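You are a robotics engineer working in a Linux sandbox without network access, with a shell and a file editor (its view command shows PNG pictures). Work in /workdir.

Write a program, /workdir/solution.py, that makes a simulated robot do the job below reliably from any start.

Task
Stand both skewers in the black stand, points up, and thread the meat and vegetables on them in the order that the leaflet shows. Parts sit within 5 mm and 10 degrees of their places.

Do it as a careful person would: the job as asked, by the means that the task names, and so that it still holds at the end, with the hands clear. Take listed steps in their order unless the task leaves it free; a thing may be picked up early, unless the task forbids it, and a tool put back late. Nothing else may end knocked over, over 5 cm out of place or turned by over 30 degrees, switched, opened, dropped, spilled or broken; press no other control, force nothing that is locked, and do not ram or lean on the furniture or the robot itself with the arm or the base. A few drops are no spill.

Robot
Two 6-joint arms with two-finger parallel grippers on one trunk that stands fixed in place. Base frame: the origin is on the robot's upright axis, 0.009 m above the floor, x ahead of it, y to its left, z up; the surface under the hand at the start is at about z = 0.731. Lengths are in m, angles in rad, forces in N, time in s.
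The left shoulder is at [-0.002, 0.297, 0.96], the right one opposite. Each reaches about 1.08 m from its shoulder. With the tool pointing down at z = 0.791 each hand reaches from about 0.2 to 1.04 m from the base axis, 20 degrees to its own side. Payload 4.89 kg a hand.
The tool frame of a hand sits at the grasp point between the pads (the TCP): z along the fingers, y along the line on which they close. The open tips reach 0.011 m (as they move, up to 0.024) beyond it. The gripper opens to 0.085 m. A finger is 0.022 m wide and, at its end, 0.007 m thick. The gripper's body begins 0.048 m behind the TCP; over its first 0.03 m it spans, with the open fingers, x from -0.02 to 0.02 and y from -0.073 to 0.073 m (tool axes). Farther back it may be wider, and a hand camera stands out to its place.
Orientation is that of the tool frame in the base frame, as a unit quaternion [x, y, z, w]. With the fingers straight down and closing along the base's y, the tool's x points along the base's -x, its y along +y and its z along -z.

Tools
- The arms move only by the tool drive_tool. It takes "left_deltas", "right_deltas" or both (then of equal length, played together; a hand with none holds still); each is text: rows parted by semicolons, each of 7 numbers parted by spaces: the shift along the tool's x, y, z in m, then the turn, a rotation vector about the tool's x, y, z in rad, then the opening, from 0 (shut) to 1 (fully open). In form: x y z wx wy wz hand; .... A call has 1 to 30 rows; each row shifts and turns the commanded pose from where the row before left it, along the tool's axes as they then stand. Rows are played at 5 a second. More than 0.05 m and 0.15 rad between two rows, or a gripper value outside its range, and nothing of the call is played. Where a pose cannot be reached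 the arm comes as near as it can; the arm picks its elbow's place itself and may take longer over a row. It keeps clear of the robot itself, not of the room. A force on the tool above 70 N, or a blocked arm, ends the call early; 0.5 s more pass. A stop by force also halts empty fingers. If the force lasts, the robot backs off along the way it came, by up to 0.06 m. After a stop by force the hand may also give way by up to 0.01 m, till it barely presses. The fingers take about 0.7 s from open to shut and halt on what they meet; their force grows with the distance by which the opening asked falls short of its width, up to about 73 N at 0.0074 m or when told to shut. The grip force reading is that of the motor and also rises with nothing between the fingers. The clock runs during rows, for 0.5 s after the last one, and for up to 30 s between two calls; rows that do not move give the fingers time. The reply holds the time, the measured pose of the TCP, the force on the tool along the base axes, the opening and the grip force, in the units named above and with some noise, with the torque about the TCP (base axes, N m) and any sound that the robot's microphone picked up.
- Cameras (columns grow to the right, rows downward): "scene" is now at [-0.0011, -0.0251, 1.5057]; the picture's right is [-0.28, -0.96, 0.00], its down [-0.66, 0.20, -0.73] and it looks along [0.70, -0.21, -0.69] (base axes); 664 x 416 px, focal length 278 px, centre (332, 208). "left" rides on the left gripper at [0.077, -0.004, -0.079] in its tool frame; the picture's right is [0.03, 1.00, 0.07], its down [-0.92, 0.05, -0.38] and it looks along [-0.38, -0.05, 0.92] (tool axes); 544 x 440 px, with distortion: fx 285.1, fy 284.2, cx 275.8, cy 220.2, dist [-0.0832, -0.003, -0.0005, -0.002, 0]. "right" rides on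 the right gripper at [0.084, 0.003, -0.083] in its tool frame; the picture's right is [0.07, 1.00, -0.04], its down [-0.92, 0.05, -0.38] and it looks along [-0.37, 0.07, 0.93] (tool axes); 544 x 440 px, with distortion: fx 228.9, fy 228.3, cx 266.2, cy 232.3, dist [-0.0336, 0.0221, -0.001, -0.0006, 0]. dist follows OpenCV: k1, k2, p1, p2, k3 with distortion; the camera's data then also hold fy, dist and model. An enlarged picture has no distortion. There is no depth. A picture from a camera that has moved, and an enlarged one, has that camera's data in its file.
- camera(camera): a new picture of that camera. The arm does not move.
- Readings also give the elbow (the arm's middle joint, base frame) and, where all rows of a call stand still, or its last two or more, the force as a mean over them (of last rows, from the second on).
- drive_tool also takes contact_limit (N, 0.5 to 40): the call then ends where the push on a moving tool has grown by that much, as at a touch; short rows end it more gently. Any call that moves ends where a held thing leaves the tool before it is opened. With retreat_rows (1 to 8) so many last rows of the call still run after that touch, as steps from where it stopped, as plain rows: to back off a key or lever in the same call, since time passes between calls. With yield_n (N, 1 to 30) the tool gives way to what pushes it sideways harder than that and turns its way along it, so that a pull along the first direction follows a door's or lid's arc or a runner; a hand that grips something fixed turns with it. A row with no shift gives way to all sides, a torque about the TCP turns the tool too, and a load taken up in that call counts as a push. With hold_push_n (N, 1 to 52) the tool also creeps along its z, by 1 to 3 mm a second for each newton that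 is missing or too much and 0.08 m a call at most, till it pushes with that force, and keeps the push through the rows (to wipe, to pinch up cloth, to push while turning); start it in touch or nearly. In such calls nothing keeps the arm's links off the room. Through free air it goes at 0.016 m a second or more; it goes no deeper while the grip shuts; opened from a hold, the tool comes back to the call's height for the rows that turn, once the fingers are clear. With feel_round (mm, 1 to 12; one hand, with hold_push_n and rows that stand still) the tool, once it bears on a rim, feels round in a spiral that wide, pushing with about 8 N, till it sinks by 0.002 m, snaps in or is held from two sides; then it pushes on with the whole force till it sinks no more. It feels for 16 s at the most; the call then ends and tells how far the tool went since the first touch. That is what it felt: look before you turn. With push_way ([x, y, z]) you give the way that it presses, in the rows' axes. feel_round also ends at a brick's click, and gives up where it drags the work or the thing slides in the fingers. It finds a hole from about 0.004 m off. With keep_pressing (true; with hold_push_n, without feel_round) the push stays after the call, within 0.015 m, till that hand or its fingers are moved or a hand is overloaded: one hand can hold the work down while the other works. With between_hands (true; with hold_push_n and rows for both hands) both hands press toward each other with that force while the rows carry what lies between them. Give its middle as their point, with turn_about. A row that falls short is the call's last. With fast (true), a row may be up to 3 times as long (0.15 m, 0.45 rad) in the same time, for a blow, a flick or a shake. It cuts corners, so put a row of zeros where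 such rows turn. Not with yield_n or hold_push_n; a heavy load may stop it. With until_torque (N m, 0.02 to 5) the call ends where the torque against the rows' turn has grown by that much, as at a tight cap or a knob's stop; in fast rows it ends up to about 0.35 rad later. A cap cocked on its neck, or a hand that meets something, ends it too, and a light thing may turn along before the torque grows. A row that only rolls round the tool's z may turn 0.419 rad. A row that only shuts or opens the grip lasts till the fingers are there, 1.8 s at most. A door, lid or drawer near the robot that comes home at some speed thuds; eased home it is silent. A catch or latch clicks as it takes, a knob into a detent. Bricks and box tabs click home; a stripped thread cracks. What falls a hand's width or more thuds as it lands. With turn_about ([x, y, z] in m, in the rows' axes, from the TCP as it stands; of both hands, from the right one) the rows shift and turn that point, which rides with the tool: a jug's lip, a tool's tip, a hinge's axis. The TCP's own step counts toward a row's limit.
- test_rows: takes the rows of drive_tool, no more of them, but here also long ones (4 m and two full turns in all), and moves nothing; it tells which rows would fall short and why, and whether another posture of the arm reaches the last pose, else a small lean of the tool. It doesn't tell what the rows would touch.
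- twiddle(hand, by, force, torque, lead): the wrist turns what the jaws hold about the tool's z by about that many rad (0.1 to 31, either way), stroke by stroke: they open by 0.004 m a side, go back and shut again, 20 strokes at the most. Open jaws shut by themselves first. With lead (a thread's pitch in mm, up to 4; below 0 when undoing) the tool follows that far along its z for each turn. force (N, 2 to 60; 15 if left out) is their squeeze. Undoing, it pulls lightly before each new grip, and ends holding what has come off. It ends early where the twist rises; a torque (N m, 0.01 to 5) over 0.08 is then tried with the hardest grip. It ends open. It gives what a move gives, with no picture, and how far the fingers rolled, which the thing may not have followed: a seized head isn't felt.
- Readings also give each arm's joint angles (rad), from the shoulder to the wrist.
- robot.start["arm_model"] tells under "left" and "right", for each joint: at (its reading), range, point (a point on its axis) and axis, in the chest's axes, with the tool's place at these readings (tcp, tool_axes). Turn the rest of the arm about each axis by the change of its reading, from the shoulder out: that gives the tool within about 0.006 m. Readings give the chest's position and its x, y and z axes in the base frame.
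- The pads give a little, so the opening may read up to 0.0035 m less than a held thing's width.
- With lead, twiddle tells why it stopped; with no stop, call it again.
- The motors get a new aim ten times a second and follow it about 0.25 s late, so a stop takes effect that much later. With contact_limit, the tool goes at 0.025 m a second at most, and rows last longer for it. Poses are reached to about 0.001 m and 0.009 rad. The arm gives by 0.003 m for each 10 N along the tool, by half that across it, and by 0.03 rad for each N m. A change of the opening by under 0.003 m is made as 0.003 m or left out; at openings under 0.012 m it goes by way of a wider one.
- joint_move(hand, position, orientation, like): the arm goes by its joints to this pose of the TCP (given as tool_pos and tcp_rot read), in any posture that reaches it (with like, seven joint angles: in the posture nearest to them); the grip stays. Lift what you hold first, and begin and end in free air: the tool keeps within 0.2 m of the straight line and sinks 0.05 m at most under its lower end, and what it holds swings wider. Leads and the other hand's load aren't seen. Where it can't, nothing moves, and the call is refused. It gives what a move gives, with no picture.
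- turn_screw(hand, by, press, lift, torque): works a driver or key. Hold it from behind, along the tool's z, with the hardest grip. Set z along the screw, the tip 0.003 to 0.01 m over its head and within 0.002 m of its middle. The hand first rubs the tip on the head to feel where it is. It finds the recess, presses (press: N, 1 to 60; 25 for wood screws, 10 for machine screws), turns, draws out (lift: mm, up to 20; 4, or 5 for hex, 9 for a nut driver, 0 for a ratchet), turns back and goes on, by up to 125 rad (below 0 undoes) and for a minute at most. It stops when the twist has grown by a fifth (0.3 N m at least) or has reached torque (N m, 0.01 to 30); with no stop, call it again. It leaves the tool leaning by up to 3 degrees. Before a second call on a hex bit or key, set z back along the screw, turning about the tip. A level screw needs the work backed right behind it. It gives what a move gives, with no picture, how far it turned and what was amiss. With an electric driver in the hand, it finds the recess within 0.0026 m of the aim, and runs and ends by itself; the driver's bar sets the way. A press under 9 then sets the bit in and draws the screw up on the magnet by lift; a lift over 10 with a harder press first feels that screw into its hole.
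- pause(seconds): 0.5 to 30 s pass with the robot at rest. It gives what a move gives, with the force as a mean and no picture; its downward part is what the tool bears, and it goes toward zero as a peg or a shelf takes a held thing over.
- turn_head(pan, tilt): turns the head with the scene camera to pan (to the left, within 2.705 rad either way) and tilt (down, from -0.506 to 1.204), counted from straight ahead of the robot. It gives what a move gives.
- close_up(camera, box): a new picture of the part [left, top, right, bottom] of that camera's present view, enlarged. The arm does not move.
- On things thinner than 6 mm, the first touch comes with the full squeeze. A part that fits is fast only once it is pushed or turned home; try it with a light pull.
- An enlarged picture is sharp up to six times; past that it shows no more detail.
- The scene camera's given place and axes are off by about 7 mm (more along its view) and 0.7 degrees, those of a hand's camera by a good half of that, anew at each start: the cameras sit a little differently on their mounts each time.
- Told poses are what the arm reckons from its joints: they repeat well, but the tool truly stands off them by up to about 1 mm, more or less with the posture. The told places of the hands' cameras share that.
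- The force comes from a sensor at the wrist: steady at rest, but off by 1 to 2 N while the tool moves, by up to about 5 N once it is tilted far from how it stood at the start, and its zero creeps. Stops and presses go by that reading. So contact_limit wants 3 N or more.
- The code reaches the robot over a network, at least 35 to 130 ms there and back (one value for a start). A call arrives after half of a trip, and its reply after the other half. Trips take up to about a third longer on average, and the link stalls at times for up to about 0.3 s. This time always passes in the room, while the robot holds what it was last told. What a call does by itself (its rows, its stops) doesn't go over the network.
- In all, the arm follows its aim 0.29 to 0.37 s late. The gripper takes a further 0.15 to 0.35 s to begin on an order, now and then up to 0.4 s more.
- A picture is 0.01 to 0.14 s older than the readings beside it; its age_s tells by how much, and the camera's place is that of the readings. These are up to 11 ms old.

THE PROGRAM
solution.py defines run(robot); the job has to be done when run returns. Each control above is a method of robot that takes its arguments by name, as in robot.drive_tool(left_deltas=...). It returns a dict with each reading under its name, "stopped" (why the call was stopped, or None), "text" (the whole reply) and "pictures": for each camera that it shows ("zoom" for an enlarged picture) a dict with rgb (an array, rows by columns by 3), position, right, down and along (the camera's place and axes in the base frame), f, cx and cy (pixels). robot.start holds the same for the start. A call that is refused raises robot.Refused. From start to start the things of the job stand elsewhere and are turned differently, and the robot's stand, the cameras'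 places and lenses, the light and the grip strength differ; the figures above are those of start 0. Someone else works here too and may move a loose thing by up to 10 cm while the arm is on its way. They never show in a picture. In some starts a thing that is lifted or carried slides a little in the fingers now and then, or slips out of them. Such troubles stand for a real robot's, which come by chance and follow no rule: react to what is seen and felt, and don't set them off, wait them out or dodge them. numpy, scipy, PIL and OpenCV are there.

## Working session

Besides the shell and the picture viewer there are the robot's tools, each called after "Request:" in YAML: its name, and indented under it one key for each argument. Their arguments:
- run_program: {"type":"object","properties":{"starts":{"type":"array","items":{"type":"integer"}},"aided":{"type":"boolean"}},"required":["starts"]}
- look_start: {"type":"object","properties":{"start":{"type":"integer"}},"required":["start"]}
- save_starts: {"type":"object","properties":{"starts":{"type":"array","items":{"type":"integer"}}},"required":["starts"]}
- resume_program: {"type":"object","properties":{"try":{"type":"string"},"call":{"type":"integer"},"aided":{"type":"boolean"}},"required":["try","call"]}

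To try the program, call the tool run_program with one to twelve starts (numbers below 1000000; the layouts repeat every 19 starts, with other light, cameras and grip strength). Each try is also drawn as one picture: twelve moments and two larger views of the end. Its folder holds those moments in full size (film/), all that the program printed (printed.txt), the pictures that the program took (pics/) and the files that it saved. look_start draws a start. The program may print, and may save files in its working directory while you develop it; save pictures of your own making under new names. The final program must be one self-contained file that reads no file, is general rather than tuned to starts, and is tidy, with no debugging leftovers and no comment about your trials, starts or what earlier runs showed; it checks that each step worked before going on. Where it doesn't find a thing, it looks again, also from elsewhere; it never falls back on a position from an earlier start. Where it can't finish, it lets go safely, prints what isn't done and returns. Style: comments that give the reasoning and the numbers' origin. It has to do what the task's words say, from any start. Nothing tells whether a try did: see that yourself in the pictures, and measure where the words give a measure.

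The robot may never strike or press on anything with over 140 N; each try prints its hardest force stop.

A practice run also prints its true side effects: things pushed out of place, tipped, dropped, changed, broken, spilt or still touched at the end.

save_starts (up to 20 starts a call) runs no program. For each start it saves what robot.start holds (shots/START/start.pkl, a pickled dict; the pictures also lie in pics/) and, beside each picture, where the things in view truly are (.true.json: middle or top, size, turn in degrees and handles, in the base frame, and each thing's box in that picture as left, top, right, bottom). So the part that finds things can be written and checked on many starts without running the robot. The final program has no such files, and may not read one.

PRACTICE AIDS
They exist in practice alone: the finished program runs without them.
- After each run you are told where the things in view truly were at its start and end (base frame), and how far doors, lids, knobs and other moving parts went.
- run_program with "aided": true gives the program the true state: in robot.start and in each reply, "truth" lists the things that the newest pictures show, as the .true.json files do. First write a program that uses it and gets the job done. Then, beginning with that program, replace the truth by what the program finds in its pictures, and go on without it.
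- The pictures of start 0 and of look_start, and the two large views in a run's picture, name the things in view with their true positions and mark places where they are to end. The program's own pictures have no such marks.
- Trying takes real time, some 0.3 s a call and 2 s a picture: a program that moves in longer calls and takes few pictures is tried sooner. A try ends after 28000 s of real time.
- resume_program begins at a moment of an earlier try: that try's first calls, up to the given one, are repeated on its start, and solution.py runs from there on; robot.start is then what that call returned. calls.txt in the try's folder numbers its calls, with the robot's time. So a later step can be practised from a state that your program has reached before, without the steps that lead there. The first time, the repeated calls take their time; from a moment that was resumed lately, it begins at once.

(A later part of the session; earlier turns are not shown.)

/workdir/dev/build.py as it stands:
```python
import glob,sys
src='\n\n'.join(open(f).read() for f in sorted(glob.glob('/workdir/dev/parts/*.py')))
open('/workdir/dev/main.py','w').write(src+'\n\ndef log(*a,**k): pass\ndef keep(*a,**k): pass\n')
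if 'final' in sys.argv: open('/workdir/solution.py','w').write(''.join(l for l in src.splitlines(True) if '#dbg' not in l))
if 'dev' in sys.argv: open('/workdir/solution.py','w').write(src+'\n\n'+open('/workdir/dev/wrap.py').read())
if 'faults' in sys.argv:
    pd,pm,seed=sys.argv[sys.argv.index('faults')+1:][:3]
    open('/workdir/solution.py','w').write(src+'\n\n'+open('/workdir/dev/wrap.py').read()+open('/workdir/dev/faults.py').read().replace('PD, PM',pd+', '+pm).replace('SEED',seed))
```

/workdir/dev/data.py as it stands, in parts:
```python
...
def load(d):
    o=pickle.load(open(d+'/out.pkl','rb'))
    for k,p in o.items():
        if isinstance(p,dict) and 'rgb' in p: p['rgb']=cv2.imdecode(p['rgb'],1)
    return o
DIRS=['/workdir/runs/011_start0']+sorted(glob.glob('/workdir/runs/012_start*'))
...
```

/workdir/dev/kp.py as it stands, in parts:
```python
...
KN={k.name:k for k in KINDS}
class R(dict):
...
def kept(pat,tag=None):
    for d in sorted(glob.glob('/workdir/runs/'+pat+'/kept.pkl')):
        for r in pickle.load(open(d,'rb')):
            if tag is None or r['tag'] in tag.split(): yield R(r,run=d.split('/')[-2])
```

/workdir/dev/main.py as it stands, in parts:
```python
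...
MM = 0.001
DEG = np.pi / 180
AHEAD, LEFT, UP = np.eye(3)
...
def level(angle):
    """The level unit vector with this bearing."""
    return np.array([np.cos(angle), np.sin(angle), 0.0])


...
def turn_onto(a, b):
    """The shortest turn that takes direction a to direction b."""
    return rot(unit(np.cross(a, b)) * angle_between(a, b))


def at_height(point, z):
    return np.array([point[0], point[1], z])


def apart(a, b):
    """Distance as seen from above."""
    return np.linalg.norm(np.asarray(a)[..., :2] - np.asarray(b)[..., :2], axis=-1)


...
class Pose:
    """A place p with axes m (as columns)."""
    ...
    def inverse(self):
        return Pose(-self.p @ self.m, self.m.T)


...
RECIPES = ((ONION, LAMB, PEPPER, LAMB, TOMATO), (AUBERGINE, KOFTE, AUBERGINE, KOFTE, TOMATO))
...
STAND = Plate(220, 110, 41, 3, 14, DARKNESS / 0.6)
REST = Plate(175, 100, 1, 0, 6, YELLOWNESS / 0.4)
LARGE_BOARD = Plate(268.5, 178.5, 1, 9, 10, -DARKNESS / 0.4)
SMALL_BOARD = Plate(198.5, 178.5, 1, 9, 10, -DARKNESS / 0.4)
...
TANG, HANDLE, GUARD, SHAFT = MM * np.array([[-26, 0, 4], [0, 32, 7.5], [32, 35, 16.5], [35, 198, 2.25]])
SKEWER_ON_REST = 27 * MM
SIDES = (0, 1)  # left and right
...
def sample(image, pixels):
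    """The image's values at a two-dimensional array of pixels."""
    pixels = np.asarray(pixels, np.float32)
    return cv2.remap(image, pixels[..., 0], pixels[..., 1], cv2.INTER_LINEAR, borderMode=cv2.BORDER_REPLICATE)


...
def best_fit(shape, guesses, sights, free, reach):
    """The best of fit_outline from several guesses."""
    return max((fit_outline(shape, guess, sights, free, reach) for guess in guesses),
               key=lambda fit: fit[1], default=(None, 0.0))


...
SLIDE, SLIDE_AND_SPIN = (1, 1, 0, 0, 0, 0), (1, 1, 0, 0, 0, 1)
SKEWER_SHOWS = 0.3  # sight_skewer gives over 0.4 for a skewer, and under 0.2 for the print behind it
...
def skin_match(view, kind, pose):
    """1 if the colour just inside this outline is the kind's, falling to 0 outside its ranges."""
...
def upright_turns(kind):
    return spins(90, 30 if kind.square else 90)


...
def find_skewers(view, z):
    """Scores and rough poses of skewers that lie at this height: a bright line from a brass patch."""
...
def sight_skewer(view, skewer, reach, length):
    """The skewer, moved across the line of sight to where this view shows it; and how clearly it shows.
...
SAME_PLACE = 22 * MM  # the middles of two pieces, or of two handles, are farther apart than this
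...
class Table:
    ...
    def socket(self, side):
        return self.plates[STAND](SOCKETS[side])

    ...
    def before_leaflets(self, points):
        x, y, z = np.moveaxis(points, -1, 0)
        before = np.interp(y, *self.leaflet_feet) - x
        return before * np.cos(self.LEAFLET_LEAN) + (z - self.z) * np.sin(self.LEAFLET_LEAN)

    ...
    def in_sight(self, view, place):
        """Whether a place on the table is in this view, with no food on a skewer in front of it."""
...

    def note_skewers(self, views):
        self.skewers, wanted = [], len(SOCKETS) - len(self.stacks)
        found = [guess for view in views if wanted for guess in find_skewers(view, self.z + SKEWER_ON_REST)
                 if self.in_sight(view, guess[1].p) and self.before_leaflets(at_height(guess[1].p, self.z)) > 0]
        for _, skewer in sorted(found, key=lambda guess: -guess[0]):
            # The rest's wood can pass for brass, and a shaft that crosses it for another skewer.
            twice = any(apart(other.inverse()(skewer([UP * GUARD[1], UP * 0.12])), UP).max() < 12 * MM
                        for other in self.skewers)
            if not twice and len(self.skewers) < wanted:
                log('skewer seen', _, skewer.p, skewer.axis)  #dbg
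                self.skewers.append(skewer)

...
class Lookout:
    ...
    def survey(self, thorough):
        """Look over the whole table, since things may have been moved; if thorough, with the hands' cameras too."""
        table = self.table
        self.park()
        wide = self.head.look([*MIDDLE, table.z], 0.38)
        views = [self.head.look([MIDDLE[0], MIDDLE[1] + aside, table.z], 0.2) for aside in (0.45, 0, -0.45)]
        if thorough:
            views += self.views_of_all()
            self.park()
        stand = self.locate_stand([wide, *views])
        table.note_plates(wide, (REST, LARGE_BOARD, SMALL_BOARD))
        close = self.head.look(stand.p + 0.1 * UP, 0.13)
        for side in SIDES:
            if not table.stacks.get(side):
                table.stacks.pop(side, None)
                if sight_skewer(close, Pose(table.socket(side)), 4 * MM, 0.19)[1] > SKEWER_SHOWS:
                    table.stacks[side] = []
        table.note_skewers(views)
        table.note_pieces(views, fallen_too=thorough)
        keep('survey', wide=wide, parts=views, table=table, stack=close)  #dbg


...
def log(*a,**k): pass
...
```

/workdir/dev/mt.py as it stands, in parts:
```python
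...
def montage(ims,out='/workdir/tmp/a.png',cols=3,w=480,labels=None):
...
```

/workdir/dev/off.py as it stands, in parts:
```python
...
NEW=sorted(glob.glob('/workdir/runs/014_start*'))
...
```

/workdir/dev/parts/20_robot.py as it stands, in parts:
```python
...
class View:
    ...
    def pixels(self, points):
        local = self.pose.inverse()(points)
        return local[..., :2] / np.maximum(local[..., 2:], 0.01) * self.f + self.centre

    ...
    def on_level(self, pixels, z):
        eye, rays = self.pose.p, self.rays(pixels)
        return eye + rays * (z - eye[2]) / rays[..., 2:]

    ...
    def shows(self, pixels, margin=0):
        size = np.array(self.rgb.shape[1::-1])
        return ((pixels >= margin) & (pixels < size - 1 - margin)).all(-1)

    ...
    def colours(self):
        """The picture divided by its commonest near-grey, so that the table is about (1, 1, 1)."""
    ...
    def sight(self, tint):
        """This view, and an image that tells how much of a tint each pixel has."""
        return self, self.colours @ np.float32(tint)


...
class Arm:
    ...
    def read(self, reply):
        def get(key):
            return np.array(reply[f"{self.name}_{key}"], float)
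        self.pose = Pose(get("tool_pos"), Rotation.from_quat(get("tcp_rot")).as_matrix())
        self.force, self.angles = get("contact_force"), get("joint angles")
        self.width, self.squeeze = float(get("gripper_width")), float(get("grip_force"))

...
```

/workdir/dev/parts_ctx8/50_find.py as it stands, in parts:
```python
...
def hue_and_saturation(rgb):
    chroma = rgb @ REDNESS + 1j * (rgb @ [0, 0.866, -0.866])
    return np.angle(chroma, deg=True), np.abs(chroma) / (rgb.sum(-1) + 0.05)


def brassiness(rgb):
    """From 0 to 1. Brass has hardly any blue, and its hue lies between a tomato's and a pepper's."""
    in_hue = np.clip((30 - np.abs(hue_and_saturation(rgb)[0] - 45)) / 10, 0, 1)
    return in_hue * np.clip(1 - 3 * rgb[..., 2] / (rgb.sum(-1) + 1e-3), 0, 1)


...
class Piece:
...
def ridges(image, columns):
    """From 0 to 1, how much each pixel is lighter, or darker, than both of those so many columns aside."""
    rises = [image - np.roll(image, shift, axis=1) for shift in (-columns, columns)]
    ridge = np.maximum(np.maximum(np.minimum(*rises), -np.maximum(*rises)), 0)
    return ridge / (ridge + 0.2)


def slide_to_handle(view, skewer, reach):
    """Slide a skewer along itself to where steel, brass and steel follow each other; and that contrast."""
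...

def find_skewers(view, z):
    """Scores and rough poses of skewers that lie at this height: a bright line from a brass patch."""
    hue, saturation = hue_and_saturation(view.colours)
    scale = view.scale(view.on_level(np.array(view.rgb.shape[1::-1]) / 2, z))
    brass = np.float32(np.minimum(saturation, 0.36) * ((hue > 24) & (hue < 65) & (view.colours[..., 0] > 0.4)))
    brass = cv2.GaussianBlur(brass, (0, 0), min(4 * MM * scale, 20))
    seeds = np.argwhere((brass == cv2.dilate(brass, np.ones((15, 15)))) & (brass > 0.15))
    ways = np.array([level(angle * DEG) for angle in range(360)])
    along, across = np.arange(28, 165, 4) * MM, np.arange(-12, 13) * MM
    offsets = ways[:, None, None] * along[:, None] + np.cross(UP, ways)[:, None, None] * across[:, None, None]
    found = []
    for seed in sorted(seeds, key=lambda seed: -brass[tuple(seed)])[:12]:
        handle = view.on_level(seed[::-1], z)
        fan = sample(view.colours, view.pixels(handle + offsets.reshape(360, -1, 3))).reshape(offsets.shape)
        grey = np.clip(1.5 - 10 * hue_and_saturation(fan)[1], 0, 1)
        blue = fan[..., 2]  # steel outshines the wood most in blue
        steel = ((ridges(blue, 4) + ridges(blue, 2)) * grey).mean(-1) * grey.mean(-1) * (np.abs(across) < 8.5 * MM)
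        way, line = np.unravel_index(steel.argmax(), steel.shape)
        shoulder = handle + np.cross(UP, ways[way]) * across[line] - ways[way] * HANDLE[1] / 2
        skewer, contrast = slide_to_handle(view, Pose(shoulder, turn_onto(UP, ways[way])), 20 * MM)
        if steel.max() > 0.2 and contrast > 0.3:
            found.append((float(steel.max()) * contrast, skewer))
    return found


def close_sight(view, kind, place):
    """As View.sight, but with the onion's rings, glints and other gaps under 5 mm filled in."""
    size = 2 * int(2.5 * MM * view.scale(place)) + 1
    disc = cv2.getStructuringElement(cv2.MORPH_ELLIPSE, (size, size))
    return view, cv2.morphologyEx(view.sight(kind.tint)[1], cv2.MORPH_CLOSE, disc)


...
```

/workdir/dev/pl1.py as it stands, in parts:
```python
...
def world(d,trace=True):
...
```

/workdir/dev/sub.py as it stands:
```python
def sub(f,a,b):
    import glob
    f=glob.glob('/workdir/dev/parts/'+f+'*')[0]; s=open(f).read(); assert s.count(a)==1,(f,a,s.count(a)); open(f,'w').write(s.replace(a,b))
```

```bash
cd /workdir/dev && cp -r parts parts_ctx9 && cat k1.py kp.py off.py sub.py v6.py sk9.py; ls ../runs | tail -30; ls -la *.pkl
```

```text
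from kp import *
import os,collections
if not os.path.exists('stacks.pkl'):
    L=[]
    for d in sorted(glob.glob('/workdir/runs/03[569]*/kept.pkl')+glob.glob('/workdir/runs/040*/kept.pkl')):
        if '040_start407' in d or '040_start408' in d: continue
        for r in pickle.load(open(d,'rb')):
            if r['tag']=='survey' and r['table']['stacks']: L.append(dict(run=d.split('/')[-2],t=r['t'],table=r['table'],stack=r['stack']))
    pickle.dump(L,open('stacks.pkl','wb'))
S=[R(r) for r in pickle.load(open('stacks.pkl','rb'))]
def score(view,T,side,i):
    kind=RECIPES[side][i]
    place=T.socket(side)+UP*(GUARD[1]+sum(k.height for k in RECIPES[side][:i])+kind.height/2)
    pose,fit=best_fit(kind.shape,[Pose(place,t) for t in upright_turns(kind)],[view.sight(kind.tint)],SLIDE_AND_SPIN,2*MM)
    return fit,skin_match(view,kind,pose),np.linalg.norm(pose.p-place)/MM,pose
if __name__=='__main__':
    E=collections.defaultdict(list)
    for j,r in enumerate(S):
        T=r.table
        for side,st in T.stacks.items():
            for i in (len(st)-1,len(st)):
                if 0<=i<5:
                    f,s,d,p=score(r.stack,T,side,i); E[side,i,i<len(st)].append((f*s,f,s,d,j))
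        r['stack']=None
    for k in sorted(E): v=np.array(E[k]); print(k,RECIPES[k[0]][k[1]].name,len(v),*np.percentile(v[:,:4],[0,3,50,97,100],axis=0).T)
    pickle.dump(dict(E),open('k1.out','wb'))
from off import *
def back(v):
    if isinstance(v,list): return [back(x) for x in v]
    if not isinstance(v,dict) or '_' not in v: return v
    k=v['_']
    if k=='pose': return Pose(v['p'],v['m'])
    if k=='piece': return Piece(KN[v['kind']],back(v['pose']),v['score'])
    if k=='view':
        m=v['m']; w=View(Cam(v['cam']),dict(rgb=cv2.imdecode(v['rgb'],1),position=v['p'],right=m[:,0],down=m[:,1],along=m[:,2],f=v['f'],cx=v['c'][0]+.5,cy=v['c'][1]+.5)); w.truth=v['truth']; return w
    if k=='table':
        t=Table(); t.z=v['z']; t.plates={p:back(x) for p,x in zip((STAND,REST,LARGE_BOARD,SMALL_BOARD),v['plates']) if x}; t.leaflet_feet=v['feet']; t.skewers=back(v['skewers']); t.pieces=back(v['pieces']); t.stacks={s:list(RECIPES[s][:n]) for s,n in v['stacks'].items()}; return t
KN={k.name:k for k in KINDS}
class R(dict):
    def __getattr__(s,k): s[k]=back(s[k]); return s[k]
def kept(pat,tag=None):
    for d in sorted(glob.glob('/workdir/runs/'+pat+'/kept.pkl')):
        for r in pickle.load(open(d,'rb')):
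            if tag is None or r['tag'] in tag.split(): yield R(r,run=d.split('/')[-2])
import pickle,glob,sys,time
from main import *
from data import load
from mt import montage
np.set_printoptions(precision=2,suppress=True,linewidth=200)
class Cam:
    def __init__(s,name): s.name=name; s.error=Pose(np.zeros(3)); s.arm=None if name=='scene' else name
def views(d):
    o=load(d); cams={n:Cam(n) for n in ('left','right','scene')}; V={}
    for k,p in o.items():
        if k=='truth' or p.get('dist') is not None: continue
        n=p.get('cam') or (k.split('_')[0] if '_' in k else 'scene')
        V[k]=View(cams[n],p); V[k].raw=p
    return V,cams,o['truth']
def B(v): return np.ascontiguousarray(v.rgb[...,::-1])
NEW=sorted(glob.glob('/workdir/runs/014_start*'))
def cviews(d):
    V,cams,T=views(d); E=pickle.load(open('/workdir/dev/cal.pkl','rb')).get(d)
    if E:
        for n,c in cams.items(): c.error=Pose(*E[n])
    return V,cams,T
def rectv(v,O,a,b,lim,s,gamma=1,grid=0):
    uu=lim[0]+np.arange(int((lim[1]-lim[0])*s))/s; vv=lim[3]-np.arange(int((lim[3]-lim[2])*s))/s
    X=O+uu[None,:,None]*a*MM+vv[:,None,None]*b*MM; uv=v.pixels(X).astype(np.float32)
    im=(255*(cv2.remap(B(v),uv[...,0],uv[...,1],cv2.INTER_CUBIC)/255.)**gamma).astype(np.uint8)
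    if grid:
      for u in range(-500,501,grid):
        x=int((u-lim[0])*s); cv2.putText(im,str(u),(x-10,12),0,0.33,(0,255,255))
        for w in range(-500,501,grid):
            y=int((lim[3]-w)*s); cv2.circle(im,(x,y),1,(0,0,255),-1); cv2.putText(im,str(w),(0,y+4),0,0.33,(0,255,255))
    return im
def tz(T): return min(t['foot_top_z'][0] for t in T if t['tilt']==0)
def kind_of(t): return next((k for k in KINDS if k.name in t['name']),None)
def overlay(v,X,half,items,size=220,gamma=1):
    "crop about point X with outlines of point clouds"
    u=v.pixels(X); s=size/(2*half*v.scale(X)); A=np.array([[s,0,size/2-s*u[0]],[0,s,size/2-s*u[1]]])
    im=(255*(cv2.warpAffine(B(v),A,(size,size),flags=cv2.INTER_CUBIC)/255.)**gamma).astype(np.uint8)
    for pts,col in zip(items,itertools.cycle([(255,255,0),(0,255,0),(255,0,255)])):
        for p in v.pixels(outline(v,pts,36)[0] if len(pts)>3 else pts): cv2.circle(im,tuple(np.rint((A[:,:2]@p+A[:,2])*8).astype(int).tolist()),7,col,-1,cv2.LINE_AA,3)
    return im
def sub(f,a,b):
    import glob
    f=glob.glob('/workdir/dev/parts/'+f+'*')[0]; s=open(f).read(); assert s.count(a)==1,(f,a,s.count(a)); open(f,'w').write(s.replace(a,b))
from kp import *
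ims=[];L=[]
a=sys.argv[1:]
for run,t0 in zip(a[::2],a[1::2]):
    r=next(r for r in kept(run,'survey') if r.t>float(t0))
    T=r.table; pts=[s(np.linspace(-.026,.198,12)[:,None]*UP) for s in T.skewers]+[pose(pl.shape) for pl,pose in T.plates.items()]
    ims.append(overlay(r.parts[1],T.plates[STAND].p-.05*AHEAD,.24,pts,size=520)); L.append('%s %.0f'%(run[-3:],r.t))
    print(run,r.t,[(s.p,s.axis) for s in T.skewers],[(t['centre'],t['tilt']) for t in r.parts[1].truth or [] if 'steel' in t['name']])
montage(ims,cols=3,w=520,labels=L)
from kp import *
from data import DIRS
from pl1 import world
import main,os
def cases():
    if os.path.exists('skc.pkl'): return pickle.load(open('skc.pkl','rb'))
    C=[]
    for d in DIRS+NEW:
        V,T,t=world(d,False); C.append((d[-12:],[V['tile%d'%i] for i in range(3)],t.z,T))
    for d in sorted(glob.glob('../runs/02[38]*')+glob.glob('../runs/03[4-9]*')+glob.glob('../runs/0[4-9]*')):
        r=next(kept(d.split('/')[-1],'survey'),None)
        if r and r.wide.truth: C.append((r.run,r.parts,r.table.z,r.wide.truth+[x for v in r.parts for x in v.truth]))
    for c in C:
        for v in c[1]: v.__dict__.pop('colours',None); v.__dict__.pop('raw',None)
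    pickle.dump(C,open('skc.pkl','wb')); return C
if __name__=='__main__':
  for name,views,z,T in cases():
    X={tuple(t['centre']) for t in T if 'steel' in t['name']}; F=[g for v in views for g in find_skewers(v,z+SKEWER_ON_REST) if v.shows(v.pixels(g[1].p),.02*v.scale(g[1].p)) and g[1].p[0]<.95]
    F.sort(key=lambda g:-g[0]); keep=[]
    for s,k in F:
        if not any(apart(o.inverse()(k([UP * GUARD[1], UP * 0.12])), UP).max() < 12 * MM for _,o in keep): keep.append((s,k))
    print(name[-4:],' '.join('%.2f/%.0f'%(s,min(np.linalg.norm(k(UP*.086)-x) for x in X)/MM) for s,k in keep[:3]),end=' | ')
036_start313
036_start314
036_start315
036_start316
036_start317
036_start318
036_start320
036_start328
037_start302
038_start302
039_start106
039_start203
039_start302
039_start303
039_start311
039_start318
039_start401
039_start402
039_start403
039_start404
039_start405
039_start406
040_start407
040_start408
040_start409
040_start410
040_start411
040_start412
040_start413
040_start414
-rw-r--r-- 1 agent agent      4799 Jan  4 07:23 cal.pkl
-rw-r--r-- 1 agent agent 300005282 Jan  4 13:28 sights.pkl
-rw-r--r-- 1 agent agent  62282473 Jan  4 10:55 skc.pkl
-rw-r--r-- 1 agent agent 213322338 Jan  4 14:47 stacks.pkl
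```

```bash
cd /workdir/dev && python - <<'E'
import pickle,numpy as np
np.set_printoptions(precision=2,suppress=True,linewidth=200)
from main import RECIPES
E=pickle.load(open('k1.out','rb'))
for k in sorted(E):
    v=np.array(E[k]); f,s,d=v[:,1],v[:,2],v[:,3]
    a=f*np.sqrt(s); b=a*np.exp(-(d/5)**4)
    print(k,RECIPES[k[0]][k[1]].name,len(v),np.percentile(f,[0,3,50,97,100]),np.percentile(s,[0,3,50,97,100]),np.percentile(d,[0,3,50,97,100]),np.percentile(b,[0,3,50,97,100]))
E
```

```text
(0, 0, False) onion 102 [0.   0.   0.05 0.13 0.16] [0.   0.   0.   0.76 0.79] [0.   0.14 1.68 4.75 6.48] [0.   0.   0.   0.09 0.09]
(0, 0, True) onion 88 [0.77 0.82 0.9  0.93 0.94] [0.32 0.48 1.   1.   1.  ] [0.08 0.56 1.55 2.28 2.62] [0.5  0.54 0.88 0.92 0.93]
(0, 1, False) lamb 88 [0.12 0.13 0.21 0.31 0.36] [0.   0.   0.   0.45 1.  ] [ 1.05  2.1   6.49 16.79 19.21] [0.   0.   0.   0.05 0.2 ]
(0, 1, True) lamb 88 [0.48 0.56 0.8  0.85 0.87] [0.99 1.   1.   1.   1.  ] [0.11 0.29 1.36 2.3  3.31] [0.48 0.56 0.78 0.85 0.87]
(0, 2, False) pepper 88 [0.   0.   0.01 0.12 0.17] [0.   0.   0.   0.01 0.06] [0.   0.   2.79 9.31 9.47] [0. 0. 0. 0. 0.]
(0, 2, True) pepper 107 [0.81 0.81 0.85 0.91 0.92] [1. 1. 1. 1. 1.] [0.12 0.24 1.09 2.4  2.75] [0.74 0.8  0.85 0.91 0.92]
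(0, 3, False) lamb 107 [0.19 0.22 0.25 0.3  0.31] [0. 0. 0. 0. 0.] [0.42 0.45 1.52 3.2  3.52] [0. 0. 0. 0. 0.]
(0, 3, True) lamb 94 [0.64 0.67 0.74 0.8  0.81] [0.96 1.   1.   1.   1.  ] [0.04 0.17 0.89 1.97 2.45] [0.62 0.65 0.74 0.8  0.8 ]
(0, 4, False) tomato 94 [0.03 0.03 0.07 0.12 0.14] [0.   0.   0.   0.09 0.46] [ 0.2   0.59  4.88 10.54 10.89] [0.   0.   0.   0.01 0.02]
(0, 4, True) tomato 58 [0.68 0.73 0.82 0.9  0.92] [1. 1. 1. 1. 1.] [0.17 0.24 1.18 2.58 2.9 ] [0.68 0.73 0.81 0.9  0.9 ]
(1, 0, False) aubergine 83 [0.02 0.05 0.09 0.17 0.23] [1. 1. 1. 1. 1.] [0.25 2.73 4.26 7.39 9.06] [0.   0.   0.05 0.1  0.12]
(1, 0, True) aubergine 84 [0.62 0.64 0.73 0.78 0.79] [1. 1. 1. 1. 1.] [0.09 0.48 1.73 2.7  2.8 ] [0.62 0.63 0.71 0.77 0.78]
(1, 1, False) kofte 84 [0.04 0.1  0.39 0.43 0.44] [0.   0.   0.   0.   0.03] [ 1.37  3.37  5.8   8.73 10.43] [0.   0.   0.   0.   0.03]
(1, 1, True) kofte 104 [0.64 0.65 0.8  0.89 0.9 ] [0.91 1.   1.   1.   1.  ] [0.23 0.38 1.3  2.49 2.53] [0.64 0.65 0.77 0.89 0.9 ]
(1, 2, False) aubergine 104 [0.04 0.05 0.1  0.17 0.17] [0.01 0.01 0.45 1.   1.  ] [0.36 0.75 4.04 8.88 9.85] [0.   0.   0.03 0.09 0.1 ]
(1, 2, True) aubergine 91 [0.44 0.46 0.58 0.66 0.67] [1. 1. 1. 1. 1.] [0.42 0.61 1.67 3.15 3.28] [0.43 0.44 0.56 0.65 0.65]
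(1, 3, False) kofte 91 [0.03 0.04 0.34 0.5  0.53] [0.   0.   0.   0.05 0.65] [2.32 2.93 5.41 8.33 9.85] [0.   0.   0.   0.   0.02]
(1, 3, True) kofte 97 [0.43 0.46 0.71 0.84 0.88] [0.89 1.   1.   1.   1.  ] [0.26 0.45 1.21 2.93 3.22] [0.39 0.45 0.68 0.84 0.88]
(1, 4, False) tomato 97 [0.   0.   0.03 0.32 0.36] [0. 0. 0. 1. 1.] [0.   0.   2.04 6.7  6.87] [0.   0.   0.   0.11 0.12]
```

```bash
cd /workdir/dev && python - <<'E'
from sub import sub
sub('60','''    def note_skewers(self, views):''','''    def layer_shows(self, view, side, layer):
        """How clearly a layer shows in its place: a piece gives 0.4 or more, what is behind it 0.2 at most."""
        *below, kind = RECIPES[side][:layer + 1]
        place = self.socket(side) + UP * (GUARD[1] + sum(other.height for other in below) + kind.height / 2)
        pose, fit = best_fit(kind.shape, [Pose(place, turn) for turn in upright_turns(kind)],
                             [view.sight(kind.tint)], SLIDE_AND_SPIN, 2 * MM)
        return fit * np.sqrt(skin_match(view, kind, pose)) * np.exp(-(apart(pose.p, place) / (5 * MM)) ** 4)

    def note_stacks(self, view):
        """See whether the last step worked. Even a piece that slipped may have fallen onto its skewer."""
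        for side, recipe in enumerate(RECIPES):
            stack = self.stacks.pop(side, [])
            if stack or sight_skewer(view, Pose(self.socket(side)), 4 * MM, 0.19)[1] > SKEWER_SHOWS:
                log('stack', side, len(stack), [self.layer_shows(view, side, i) for i in (len(stack) - 1, len(stack)) if 0 <= i < 5])  #dbg
                if stack and self.layer_shows(view, side, len(stack) - 1) < 0.15:
                    log('! not on the skewer', side, len(stack))  #dbg
                    stack.pop()
                elif len(stack) < len(recipe) and self.layer_shows(view, side, len(stack)) > 0.33:
                    log('! on the skewer after all', side, len(stack))  #dbg
                    stack.append(recipe[len(stack)])
                self.stacks[side] = stack

    def note_skewers(self, views):''')
sub('75','''        for side in SIDES:
            if not table.stacks.get(side):
                table.stacks.pop(side, None)
                if sight_skewer(close, Pose(table.socket(side)), 4 * MM, 0.19)[1] > SKEWER_SHOWS:
                    table.stacks[side] = []
''','''        table.note_stacks(close)
''')
E
for r in 407 408 413 414; do echo == $r; grep -a '!' ../runs/040_start$r/log.txt | cut -c1-120 | head -12; done
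```

```text
== 407
 122.1 ! FAULT skewers [-71.5  50.2   0. ] 
 135.4 ! SETBACK new (0) the skewer is not where it should be 
 170.6 ! FAULT drop 21 
 180.4 ! retry the skewer has slipped from the fingers 
 183.7 ! SETBACK new (0) the skewer has slipped from the fingers 
 381.1 ! SETBACK new (1) no skewer can be taken 
 397.2 ! SETBACK new (1) no skewer can be taken 
 466.6 ! SETBACK new (1) no skewer can be taken 
 546.9 ! SETBACK new (1) no skewer can be taken 
 629.3 ! SETBACK new (1) no skewer can be taken 
 711.5 ! SETBACK new (1) no skewer can be taken 
 794.3 ! SETBACK new (1) no skewer can be taken 
== 408
 192.1 ! FAULT drop 29 
 203.3 ! retry the skewer has slipped from the fingers 
 206.7 ! SETBACK new (1) the skewer has slipped from the fingers 
 212.6 ! SETBACK new (1) no skewer can be taken 
 284.6 ! SETBACK new (1) no skewer can be taken 
 367.4 ! SETBACK new (1) no skewer can be taken 
 450.1 ! SETBACK new (1) no skewer can be taken 
 531.8 ! SETBACK new (1) no skewer can be taken 
 614.5 ! SETBACK new (1) no skewer can be taken 
 698.3 ! SETBACK new (1) no skewer can be taken 
 860.0 ! SETBACK thread_next (0) the onion is not on the skewer 
 882.4 ! SETBACK thread_next (0) no onion is where one seemed to be 
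== 413
 140.6 ! FAULT drop 31 
 151.2 ! retry the skewer has slipped from the fingers 
 154.4 ! SETBACK new (0) the skewer has slipped from the fingers 
 182.2 ! retry stopped in row 7 (right hand): the held thing left the tool; the commanded pose is now the measured one 
 184.9 ! SETBACK new (0) stopped in row 7 (right hand): the held thing left the tool; the commanded pose is now the meas
 381.7 ! FAULT skewers [17.6 11.8  0. ] 
 381.7 ! SETBACK new (1) no skewer can be taken 
 397.1 ! SETBACK new (1) no skewer can be taken 
 464.1 ! SETBACK new (1) no skewer can be taken 
 540.1 ! SETBACK new (1) no skewer can be taken 
 616.5 ! SETBACK new (1) no skewer can be taken 
 695.7 ! SETBACK new (1) no skewer can be taken 
== 414
 127.1 ! FAULT skewers [  1.9 -17.7   0. ] 
 151.2 ! FAULT drop 35 
 162.8 ! retry the skewer has slipped from the fingers 
 166.1 ! SETBACK new (0) the skewer has slipped from the fingers 
 291.0 ! FAULT skewers [-22.7   6.5   0. ] 
 291.0 ! SETBACK new (1) no skewer can be taken 
 304.5 ! SETBACK new (1) no skewer can be taken 
 376.2 ! SETBACK new (1) no skewer can be taken 
 457.5 ! SETBACK new (1) no skewer can be taken 
 536.2 ! SETBACK new (1) no skewer can be taken 
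 617.0 ! SETBACK new (1) no skewer can be taken 
 697.4 ! SETBACK new (1) no skewer can be taken 
```

```bash
cd /workdir/dev && python v6.py 040*407 184 040*407 370 040*408 207 040*413 155 040*413 370 040*414 167 2>&1 | cut -c1-400
```

```text
040*407 255.2 [(array([0.69, 0.01, 0.76]), array([ 0.02, -1.  ,  0.  ])), (array([0.82, 0.02, 0.76]), array([ 0.33, -0.95,  0.  ]))] [([0.688, -0.08, 0.762], 90), ([0.854, -0.063, 0.755], 95)]
040*407 381.1 [(array([0.82, 0.02, 0.76]), array([ 0.33, -0.95,  0.  ]))] [([0.855, -0.023, 0.857], 0), ([0.854, -0.063, 0.755], 95)]
040*408 212.6 [] [([0.926, -0.286, 0.764], 83), ([0.832, -0.196, 0.855], 0)]
040*413 160.7 [(array([0.74, 0.04, 0.77]), array([ 0.09, -1.  ,  0.  ])), (array([0.85, 0.06, 0.77]), array([0.86, 0.52, 0.  ]))] [([0.945, 0.104, 0.751], 95), ([0.744, -0.041, 0.766], 90)]
040*413 381.7 [(array([0.87, 0.09, 0.77]), array([-0.1 , -0.99,  0.  ]))] [([0.945, 0.104, 0.751], 95), ([0.903, -0.043, 0.861], 0)]
040*414 172.4 [(array([ 0.66, -0.23,  0.76]), array([-0.34, -0.94,  0.  ])), (array([ 0.98, -0.47,  0.76]), array([ 0.71, -0.71,  0.  ]))] [([0.628, -0.305, 0.764], 90), ([0.949, -0.088, 0.754], 98)]
```

View /workdir/tmp/a.png

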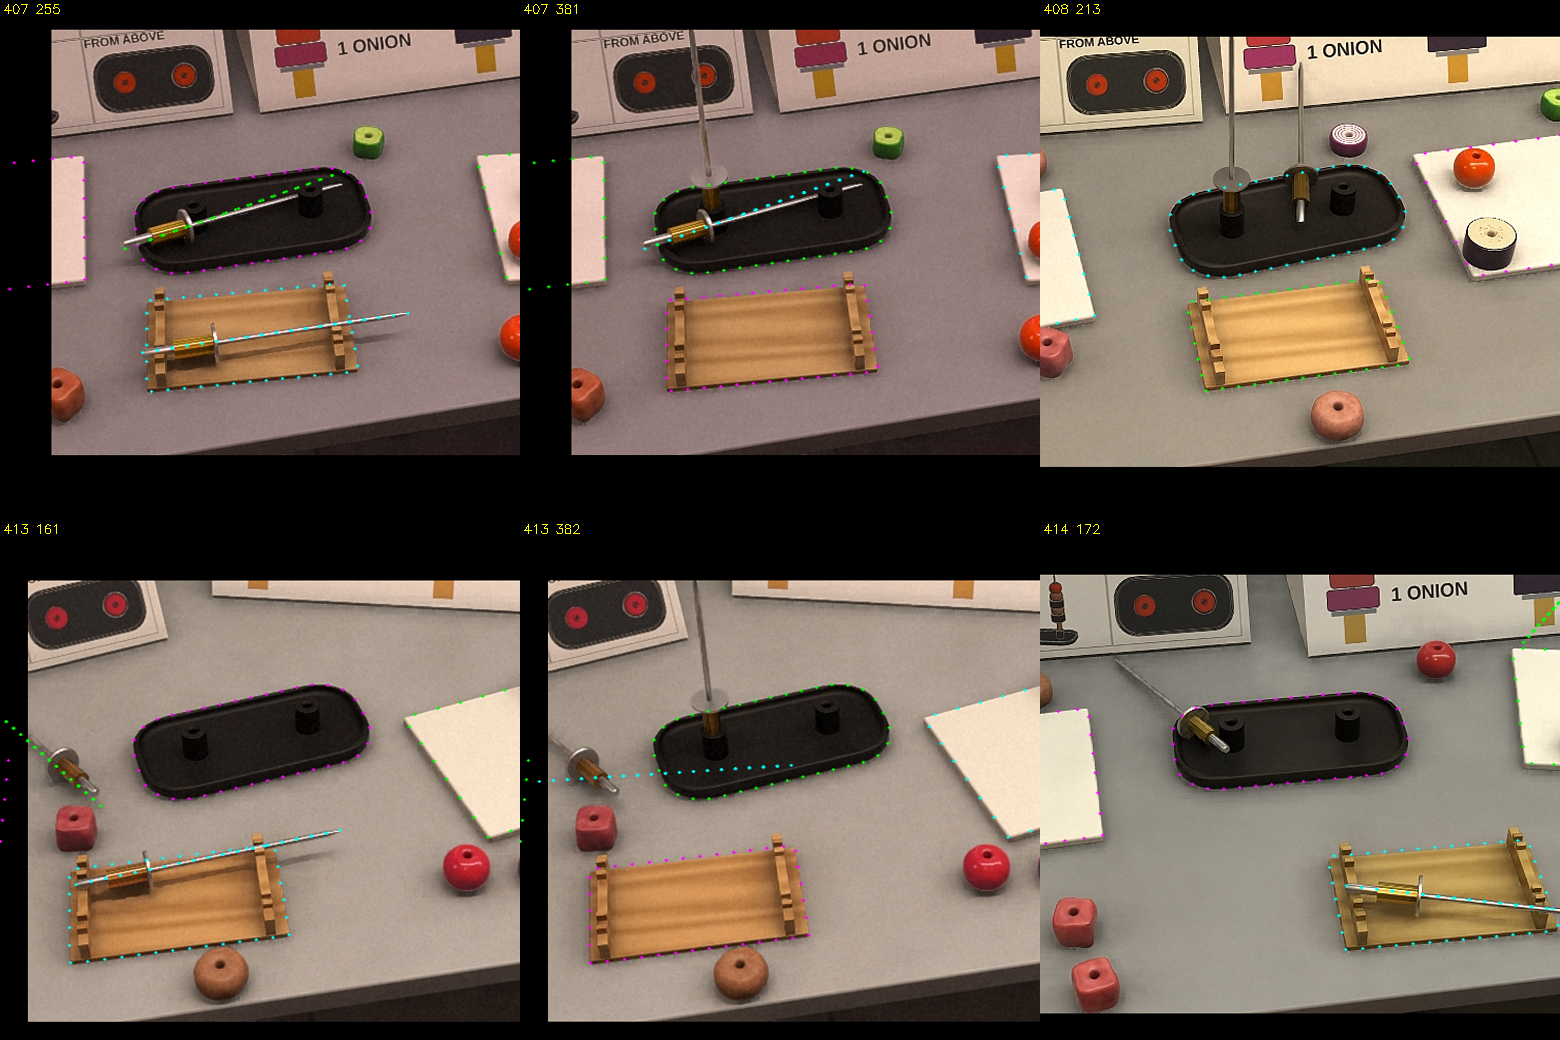

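```bash
cd /workdir/dev && cat > sk10.py <<'E'
from kp import *
import main,os
def cases():
    if os.path.exists('skd.pkl'): return [R(r) for r in pickle.load(open('skd.pkl','rb'))]
    C=[]
    for run,ts in (('040*407',(184,370,460)),('040*408',(207,280)),('040*413',(155,250,370,460)),('040*414',(167,290,370)),('035*309',(150,))):
        L=list(kept(run,'survey'))
        for t in ts: C.append(dict(next(r for r in L if r['t']>t)))
    pickle.dump(C,open('skd.pkl','wb')); return [R(r) for r in C]
def truths(r):
    return {tuple(t['centre']) for v in [r.wide]+r.parts for t in v.truth or [] if 'steel' in t['name'] and t['tilt']>20}
if __name__=='__main__':
  for r in cases():
    X=truths(r); print(r.run,r.t,len(r.parts),X)
    for i,v in enumerate(r.parts):
        F=[g for g in find_skewers(v,r.table.z+SKEWER_ON_REST) if r.table.in_sight(v,g[1].p) and r.table.before_leaflets(at_height(g[1].p,r.table.z))>0]
        if F: print('   ',i,' '.join('%.2f/%.0f'%(s,min(np.linalg.norm(k(UP*.086)-x) for x in X)/MM) for s,k in F))
E
python sk10.py
```

```text
040_start407 255.2 17 {(0.688, -0.08, 0.762), (0.854, -0.063, 0.755)}
    0 0.89/9 0.09/83
    1 1.43/3 0.71/8 0.09/148
    9 0.83/3 0.44/6
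    10 1.07/6 0.27/8
    11 1.11/2 0.53/7 0.09/104
    12 0.43/2 0.27/264 1.37/6
    13 0.13/136 0.83/7
    14 0.69/2 1.22/6
040_start407 381.1 17 {(0.854, -0.063, 0.755)}
    0 0.96/9
    1 1.00/8
    7 0.07/254
    9 0.45/6
    10 1.07/6
    11 0.50/7
    12 1.18/6
    13 0.92/6
    14 0.77/6
040_start407 466.6 17 {(0.854, -0.063, 0.755)}
    0 0.96/9
    1 1.00/9
    7 0.10/252
    9 0.42/6
    10 1.12/6
    11 0.54/7
    12 0.25/268 1.16/6
    13 0.94/6
    14 0.72/6
040_start408 212.6 3 {(0.926, -0.286, 0.764)}
040_start408 284.6 17 {(0.926, -0.286, 0.764)}
    7 0.48/5 0.09/236
    8 0.38/249 0.12/257
    9 0.64/6
    11 1.30/45
    12 0.15/184
040_start413 160.7 3 {(0.744, -0.041, 0.766), (0.945, 0.104, 0.751)}
    0 0.62/1 0.78/1 0.18/28
    1 1.18/1
040_start413 256.9 17 {(0.945, 0.104, 0.751), (0.784, -0.044, 0.755)}
    0 0.58/16 0.20/29
    1 1.01/16 0.23/65
    7 0.18/465
    8 0.20/501 0.12/64
    9 0.29/12 0.18/22 0.62/491
    10 0.47/11 0.20/89 0.33/495
    11 0.25/16 0.09/44
    12 0.95/11 0.31/15
    13 0.41/22 0.53/11 0.34/196
    14 0.42/18 0.14/76 0.21/63 0.14/193
    15 0.74/91
    16 0.45/22
040_start413 381.7 17 {(0.945, 0.104, 0.751)}
    0 0.24/25
    6 0.20/528
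    7 0.20/475
    8 0.20/523
    9 0.21/20 0.57/530
    10 0.25/18 0.33/530 0.19/393
    11 0.27/16
    12 0.33/15
    13 0.39/21
    14 0.44/18 0.15/202
    15 0.80/132
    16 0.42/22
040_start413 464.1 17 {(0.945, 0.104, 0.751)}
    0 0.25/24
    5 0.22/528
    7 0.16/472
    8 0.19/524
    9 0.21/20 0.55/528
    10 0.23/18 0.33/531
    11 0.24/16
    12 0.32/15
    13 0.40/21
    14 0.40/18 0.15/201
    15 0.66/131
    16 0.48/22
040_start414 172.4 3 {(0.949, -0.088, 0.754), (0.628, -0.305, 0.764)}
    1 1.27/2 0.26/13 0.29/455
040_start414 291.0 17 {(0.949, -0.088, 0.754)}
    1 0.34/456
    6 0.17/243
    7 0.18/466
    8 0.17/349
040_start414 376.2 17 {(0.949, -0.088, 0.754)}
    1 0.32/454
    6 0.15/242
    8 0.17/349
035_start309 262.8 17 {(0.654, -0.106, 0.759)}
    0 1.02/3
    1 1.27/3
    6 0.26/538
    7 0.37/25 0.21/533 0.19/447
    8 0.26/459
    9 1.06/2
    10 0.22/455 0.19/23
    11 0.68/2
    12 0.34/440
    14 0.21/26 0.40/11
```

```bash
cd /workdir/dev && cat > sk11.py <<'E'
from sk10 import *
C=cases(); ims=[];L=[]
for j,i in eval(sys.argv[1]):
    r=C[j]; v=r.parts[i]
    F=[g for g in find_skewers(v,r.table.z+SKEWER_ON_REST) if r.table.in_sight(v,g[1].p) and r.table.before_leaflets(at_height(g[1].p,r.table.z))>0]
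    im=B(v).copy()
    for s,k in F:
        P=v.pixels(k(np.linspace(0,.198,10)[:,None]*UP))
        for p in P: cv2.circle(im,tuple(np.rint(p).astype(int).tolist()),2,(255,255,0),-1)
        cv2.putText(im,'%.2f'%s,tuple(np.rint(P[0]+[0,25]).astype(int).tolist()),0,.6,(0,0,255),2)
    ims.append(im); L.append('%s %d'%(r.run[-3:],i))
montage(ims,cols=3,w=520,labels=L)
E
python sk11.py "[(4,8),(4,11),(7,9),(7,15),(10,1),(10,11)]"
```

```text
(no output)
```

View /workdir/tmp/a.png

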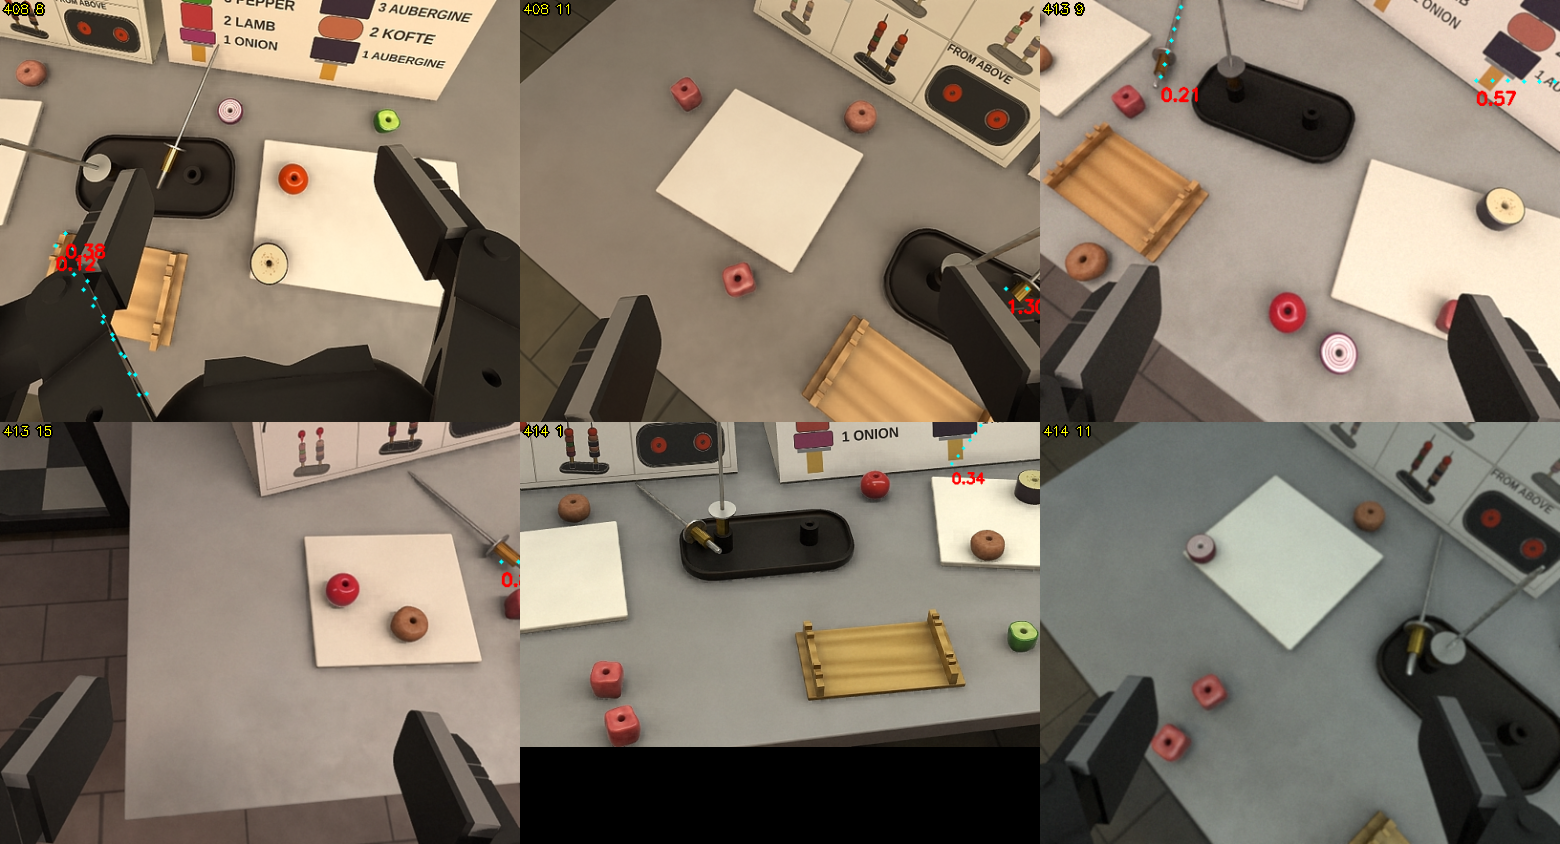

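```bash
cd /workdir/dev && cat > sk12.py <<'E'
from sk10 import *
import sk9
from pl1 import world
from data import DIRS
def allcases():
    if os.path.exists('ska.pkl'): return pickle.load(open('ska.pkl','rb'))
    C=[]
    for d in DIRS+NEW:
        V,T,t=world(d,False); C.append((d[-12:],[V['tile%d'%i] for i in range(3)],t,{tuple(x['centre']) for x in T if 'steel' in x['name']}))
    for d in sorted(glob.glob('../runs/02[38]*')+glob.glob('../runs/03[4-9]*')+glob.glob('../runs/0[4-9]*')):
        r=next(kept(d.split('/')[-1],'survey'),None)
        if r and r.wide.truth and truths(r): C.append((r.run,r.parts,r.table,truths(r)))
    for r in cases(): C.append(('D'+r.run[-3:],r.parts,r.table,truths(r)))
    for c in C:
        c[2].plates={n:c[2].plates.get(p) for n,p in zip('SRLM',(STAND,REST,LARGE_BOARD,SMALL_BOARD))}; c[2].stacks={k:len(s) for k,s in c[2].stacks.items()}
        c[2].pieces=[(p.kind.name,p.pose,p.score) for p in c[2].pieces]
        for v in c[1]: v.__dict__.pop('colours',None); v.__dict__.pop('raw',None)
    pickle.dump(C,open('ska.pkl','wb')); return C
def fixed():
    for n,V,T,X in allcases():
        T.plates={p:T.plates[n] for n,p in zip('SRLM',(STAND,REST,LARGE_BOARD,SMALL_BOARD)) if T.plates[n]}; T.stacks={s:list(RECIPES[s][:k]) for s,k in T.stacks.items()}
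        T.pieces=[Piece(KN[a],b,c) for a,b,c in T.pieces]
        yield n,V,T,X
        for v in V: v.__dict__.pop('colours',None)
if __name__=='__main__':
    for n,V,T,X in fixed():
        if len(sys.argv)>1 and not n.startswith(sys.argv[1]): continue
        F=sorted([g+(i,) for i,v in enumerate(V) for g in find_skewers(v,T)],key=lambda g:-g[0]); K=[]
        for s,k,i in F:
            if not any(apart(o.inverse()(k([UP * GUARD[1], UP * 0.12])), UP).max() < 12 * MM or apart(o.p,k.p)<SAME_PLACE for _,o,_ in K): K.append((s,k,i))
        print(n[-4:],len(X),' '.join('%.2f/%.0f'%(s,min(apart(k(UP*.086),x) for x in X)/MM)+('@%d'%i if len(V)>3 else '') for s,k,i in K[:len(X)+1]),end=' | ',flush=True)
E
python - <<'E'
from sub import sub
s=open('parts/50_find.py').read()
a=s.index('def find_skewers'); b=s.index('def close_sight')
s=s[:a]+'''def find_skewers(view, table):
    """Scores and rough poses of lying skewers: a thin grey line from a brass patch."""
    z = table.z + SKEWER_ON_REST
    scale = view.scale(view.on_level(np.array(view.rgb.shape[1::-1]) / 2, z))
    brass = np.float32(brassiness(view.colours) * (view.colours[..., 0] > 0.2))
    brass = cv2.GaussianBlur(brass, (0, 0), min(3 * MM * scale, 20))
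    seeds = np.argwhere((brass == cv2.dilate(brass, np.ones((15, 15)))) & (brass > 0.3))
    seeds = seeds[table.before_leaflets(view.on_level(seeds[:, ::-1], table.z)) > 0]  # not the printed handles
    ways = np.array([level(angle * DEG) for angle in range(360)])
    along, across = np.arange(28, 165, 4) * MM, np.arange(-12, 13) * MM
    offsets = ways[:, None, None] * along[:, None] + np.cross(UP, ways)[:, None, None] * across[:, None, None]
    found = []
    for seed in sorted(seeds, key=lambda seed: -brass[tuple(seed)])[:12]:
        handle = view.on_level(seed[::-1], z)
        pixels = view.pixels(handle + offsets)
        fan = sample(view.colours, pixels.reshape(360, -1, 2)).reshape(offsets.shape)
        grey = np.clip(1.5 - 10 * hue_and_saturation(fan)[1], 0, 1) * view.shows(pixels)
        blue = fan[..., 2]  # steel outshines the wood most in blue
        steel = ((ridges(blue, 4) + ridges(blue, 2)) * grey).mean(-1) * grey.mean(-1) * (np.abs(across) < 8.5 * MM)
        way, line = np.unravel_index(steel.argmax(), steel.shape)
        shoulder = handle + np.cross(UP, ways[way]) * across[line] - ways[way] * HANDLE[1] / 2
        skewer, contrast = slide_to_handle(view, Pose(shoulder, turn_onto(UP, ways[way])), 20 * MM)
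        if steel.max() > 0.15 and contrast > 0.3:
            found.append((float(steel.max() * contrast * brass[tuple(seed)]), skewer))
    return found


'''+s[b:]
open('parts/50_find.py','w').write(s)
E
python build.py && time python sk12.py
```

```text
Traceback (most recent call last):
  File "/workdir/dev/sk12.py", line 26, in <module>
    for n,V,T,X in fixed():
                   ~~~~~^^
  File "/workdir/dev/sk12.py", line 20, in fixed
    for n,V,T,X in allcases():
                   ~~~~~~~~^^
  File "/workdir/dev/sk12.py", line 9, in allcases
    V,T,t=world(d,False); C.append((d[-12:],[V['tile%d'%i] for i in range(3)],t,{tuple(x['centre']) for x in T if 'steel' in x['name']}))
          ~~~~~^^^^^^^^^
  File "/workdir/dev/pl1.py", line 12, in world
    t.note_loose_things([V['tile%d'%i] for i in range(3)])
    ^^^^^^^^^^^^^^^^^^^
AttributeError: 'Table' object has no attribute 'note_loose_things'

real	0m0.487s
user	0m0.618s
sys	0m0.060s
```

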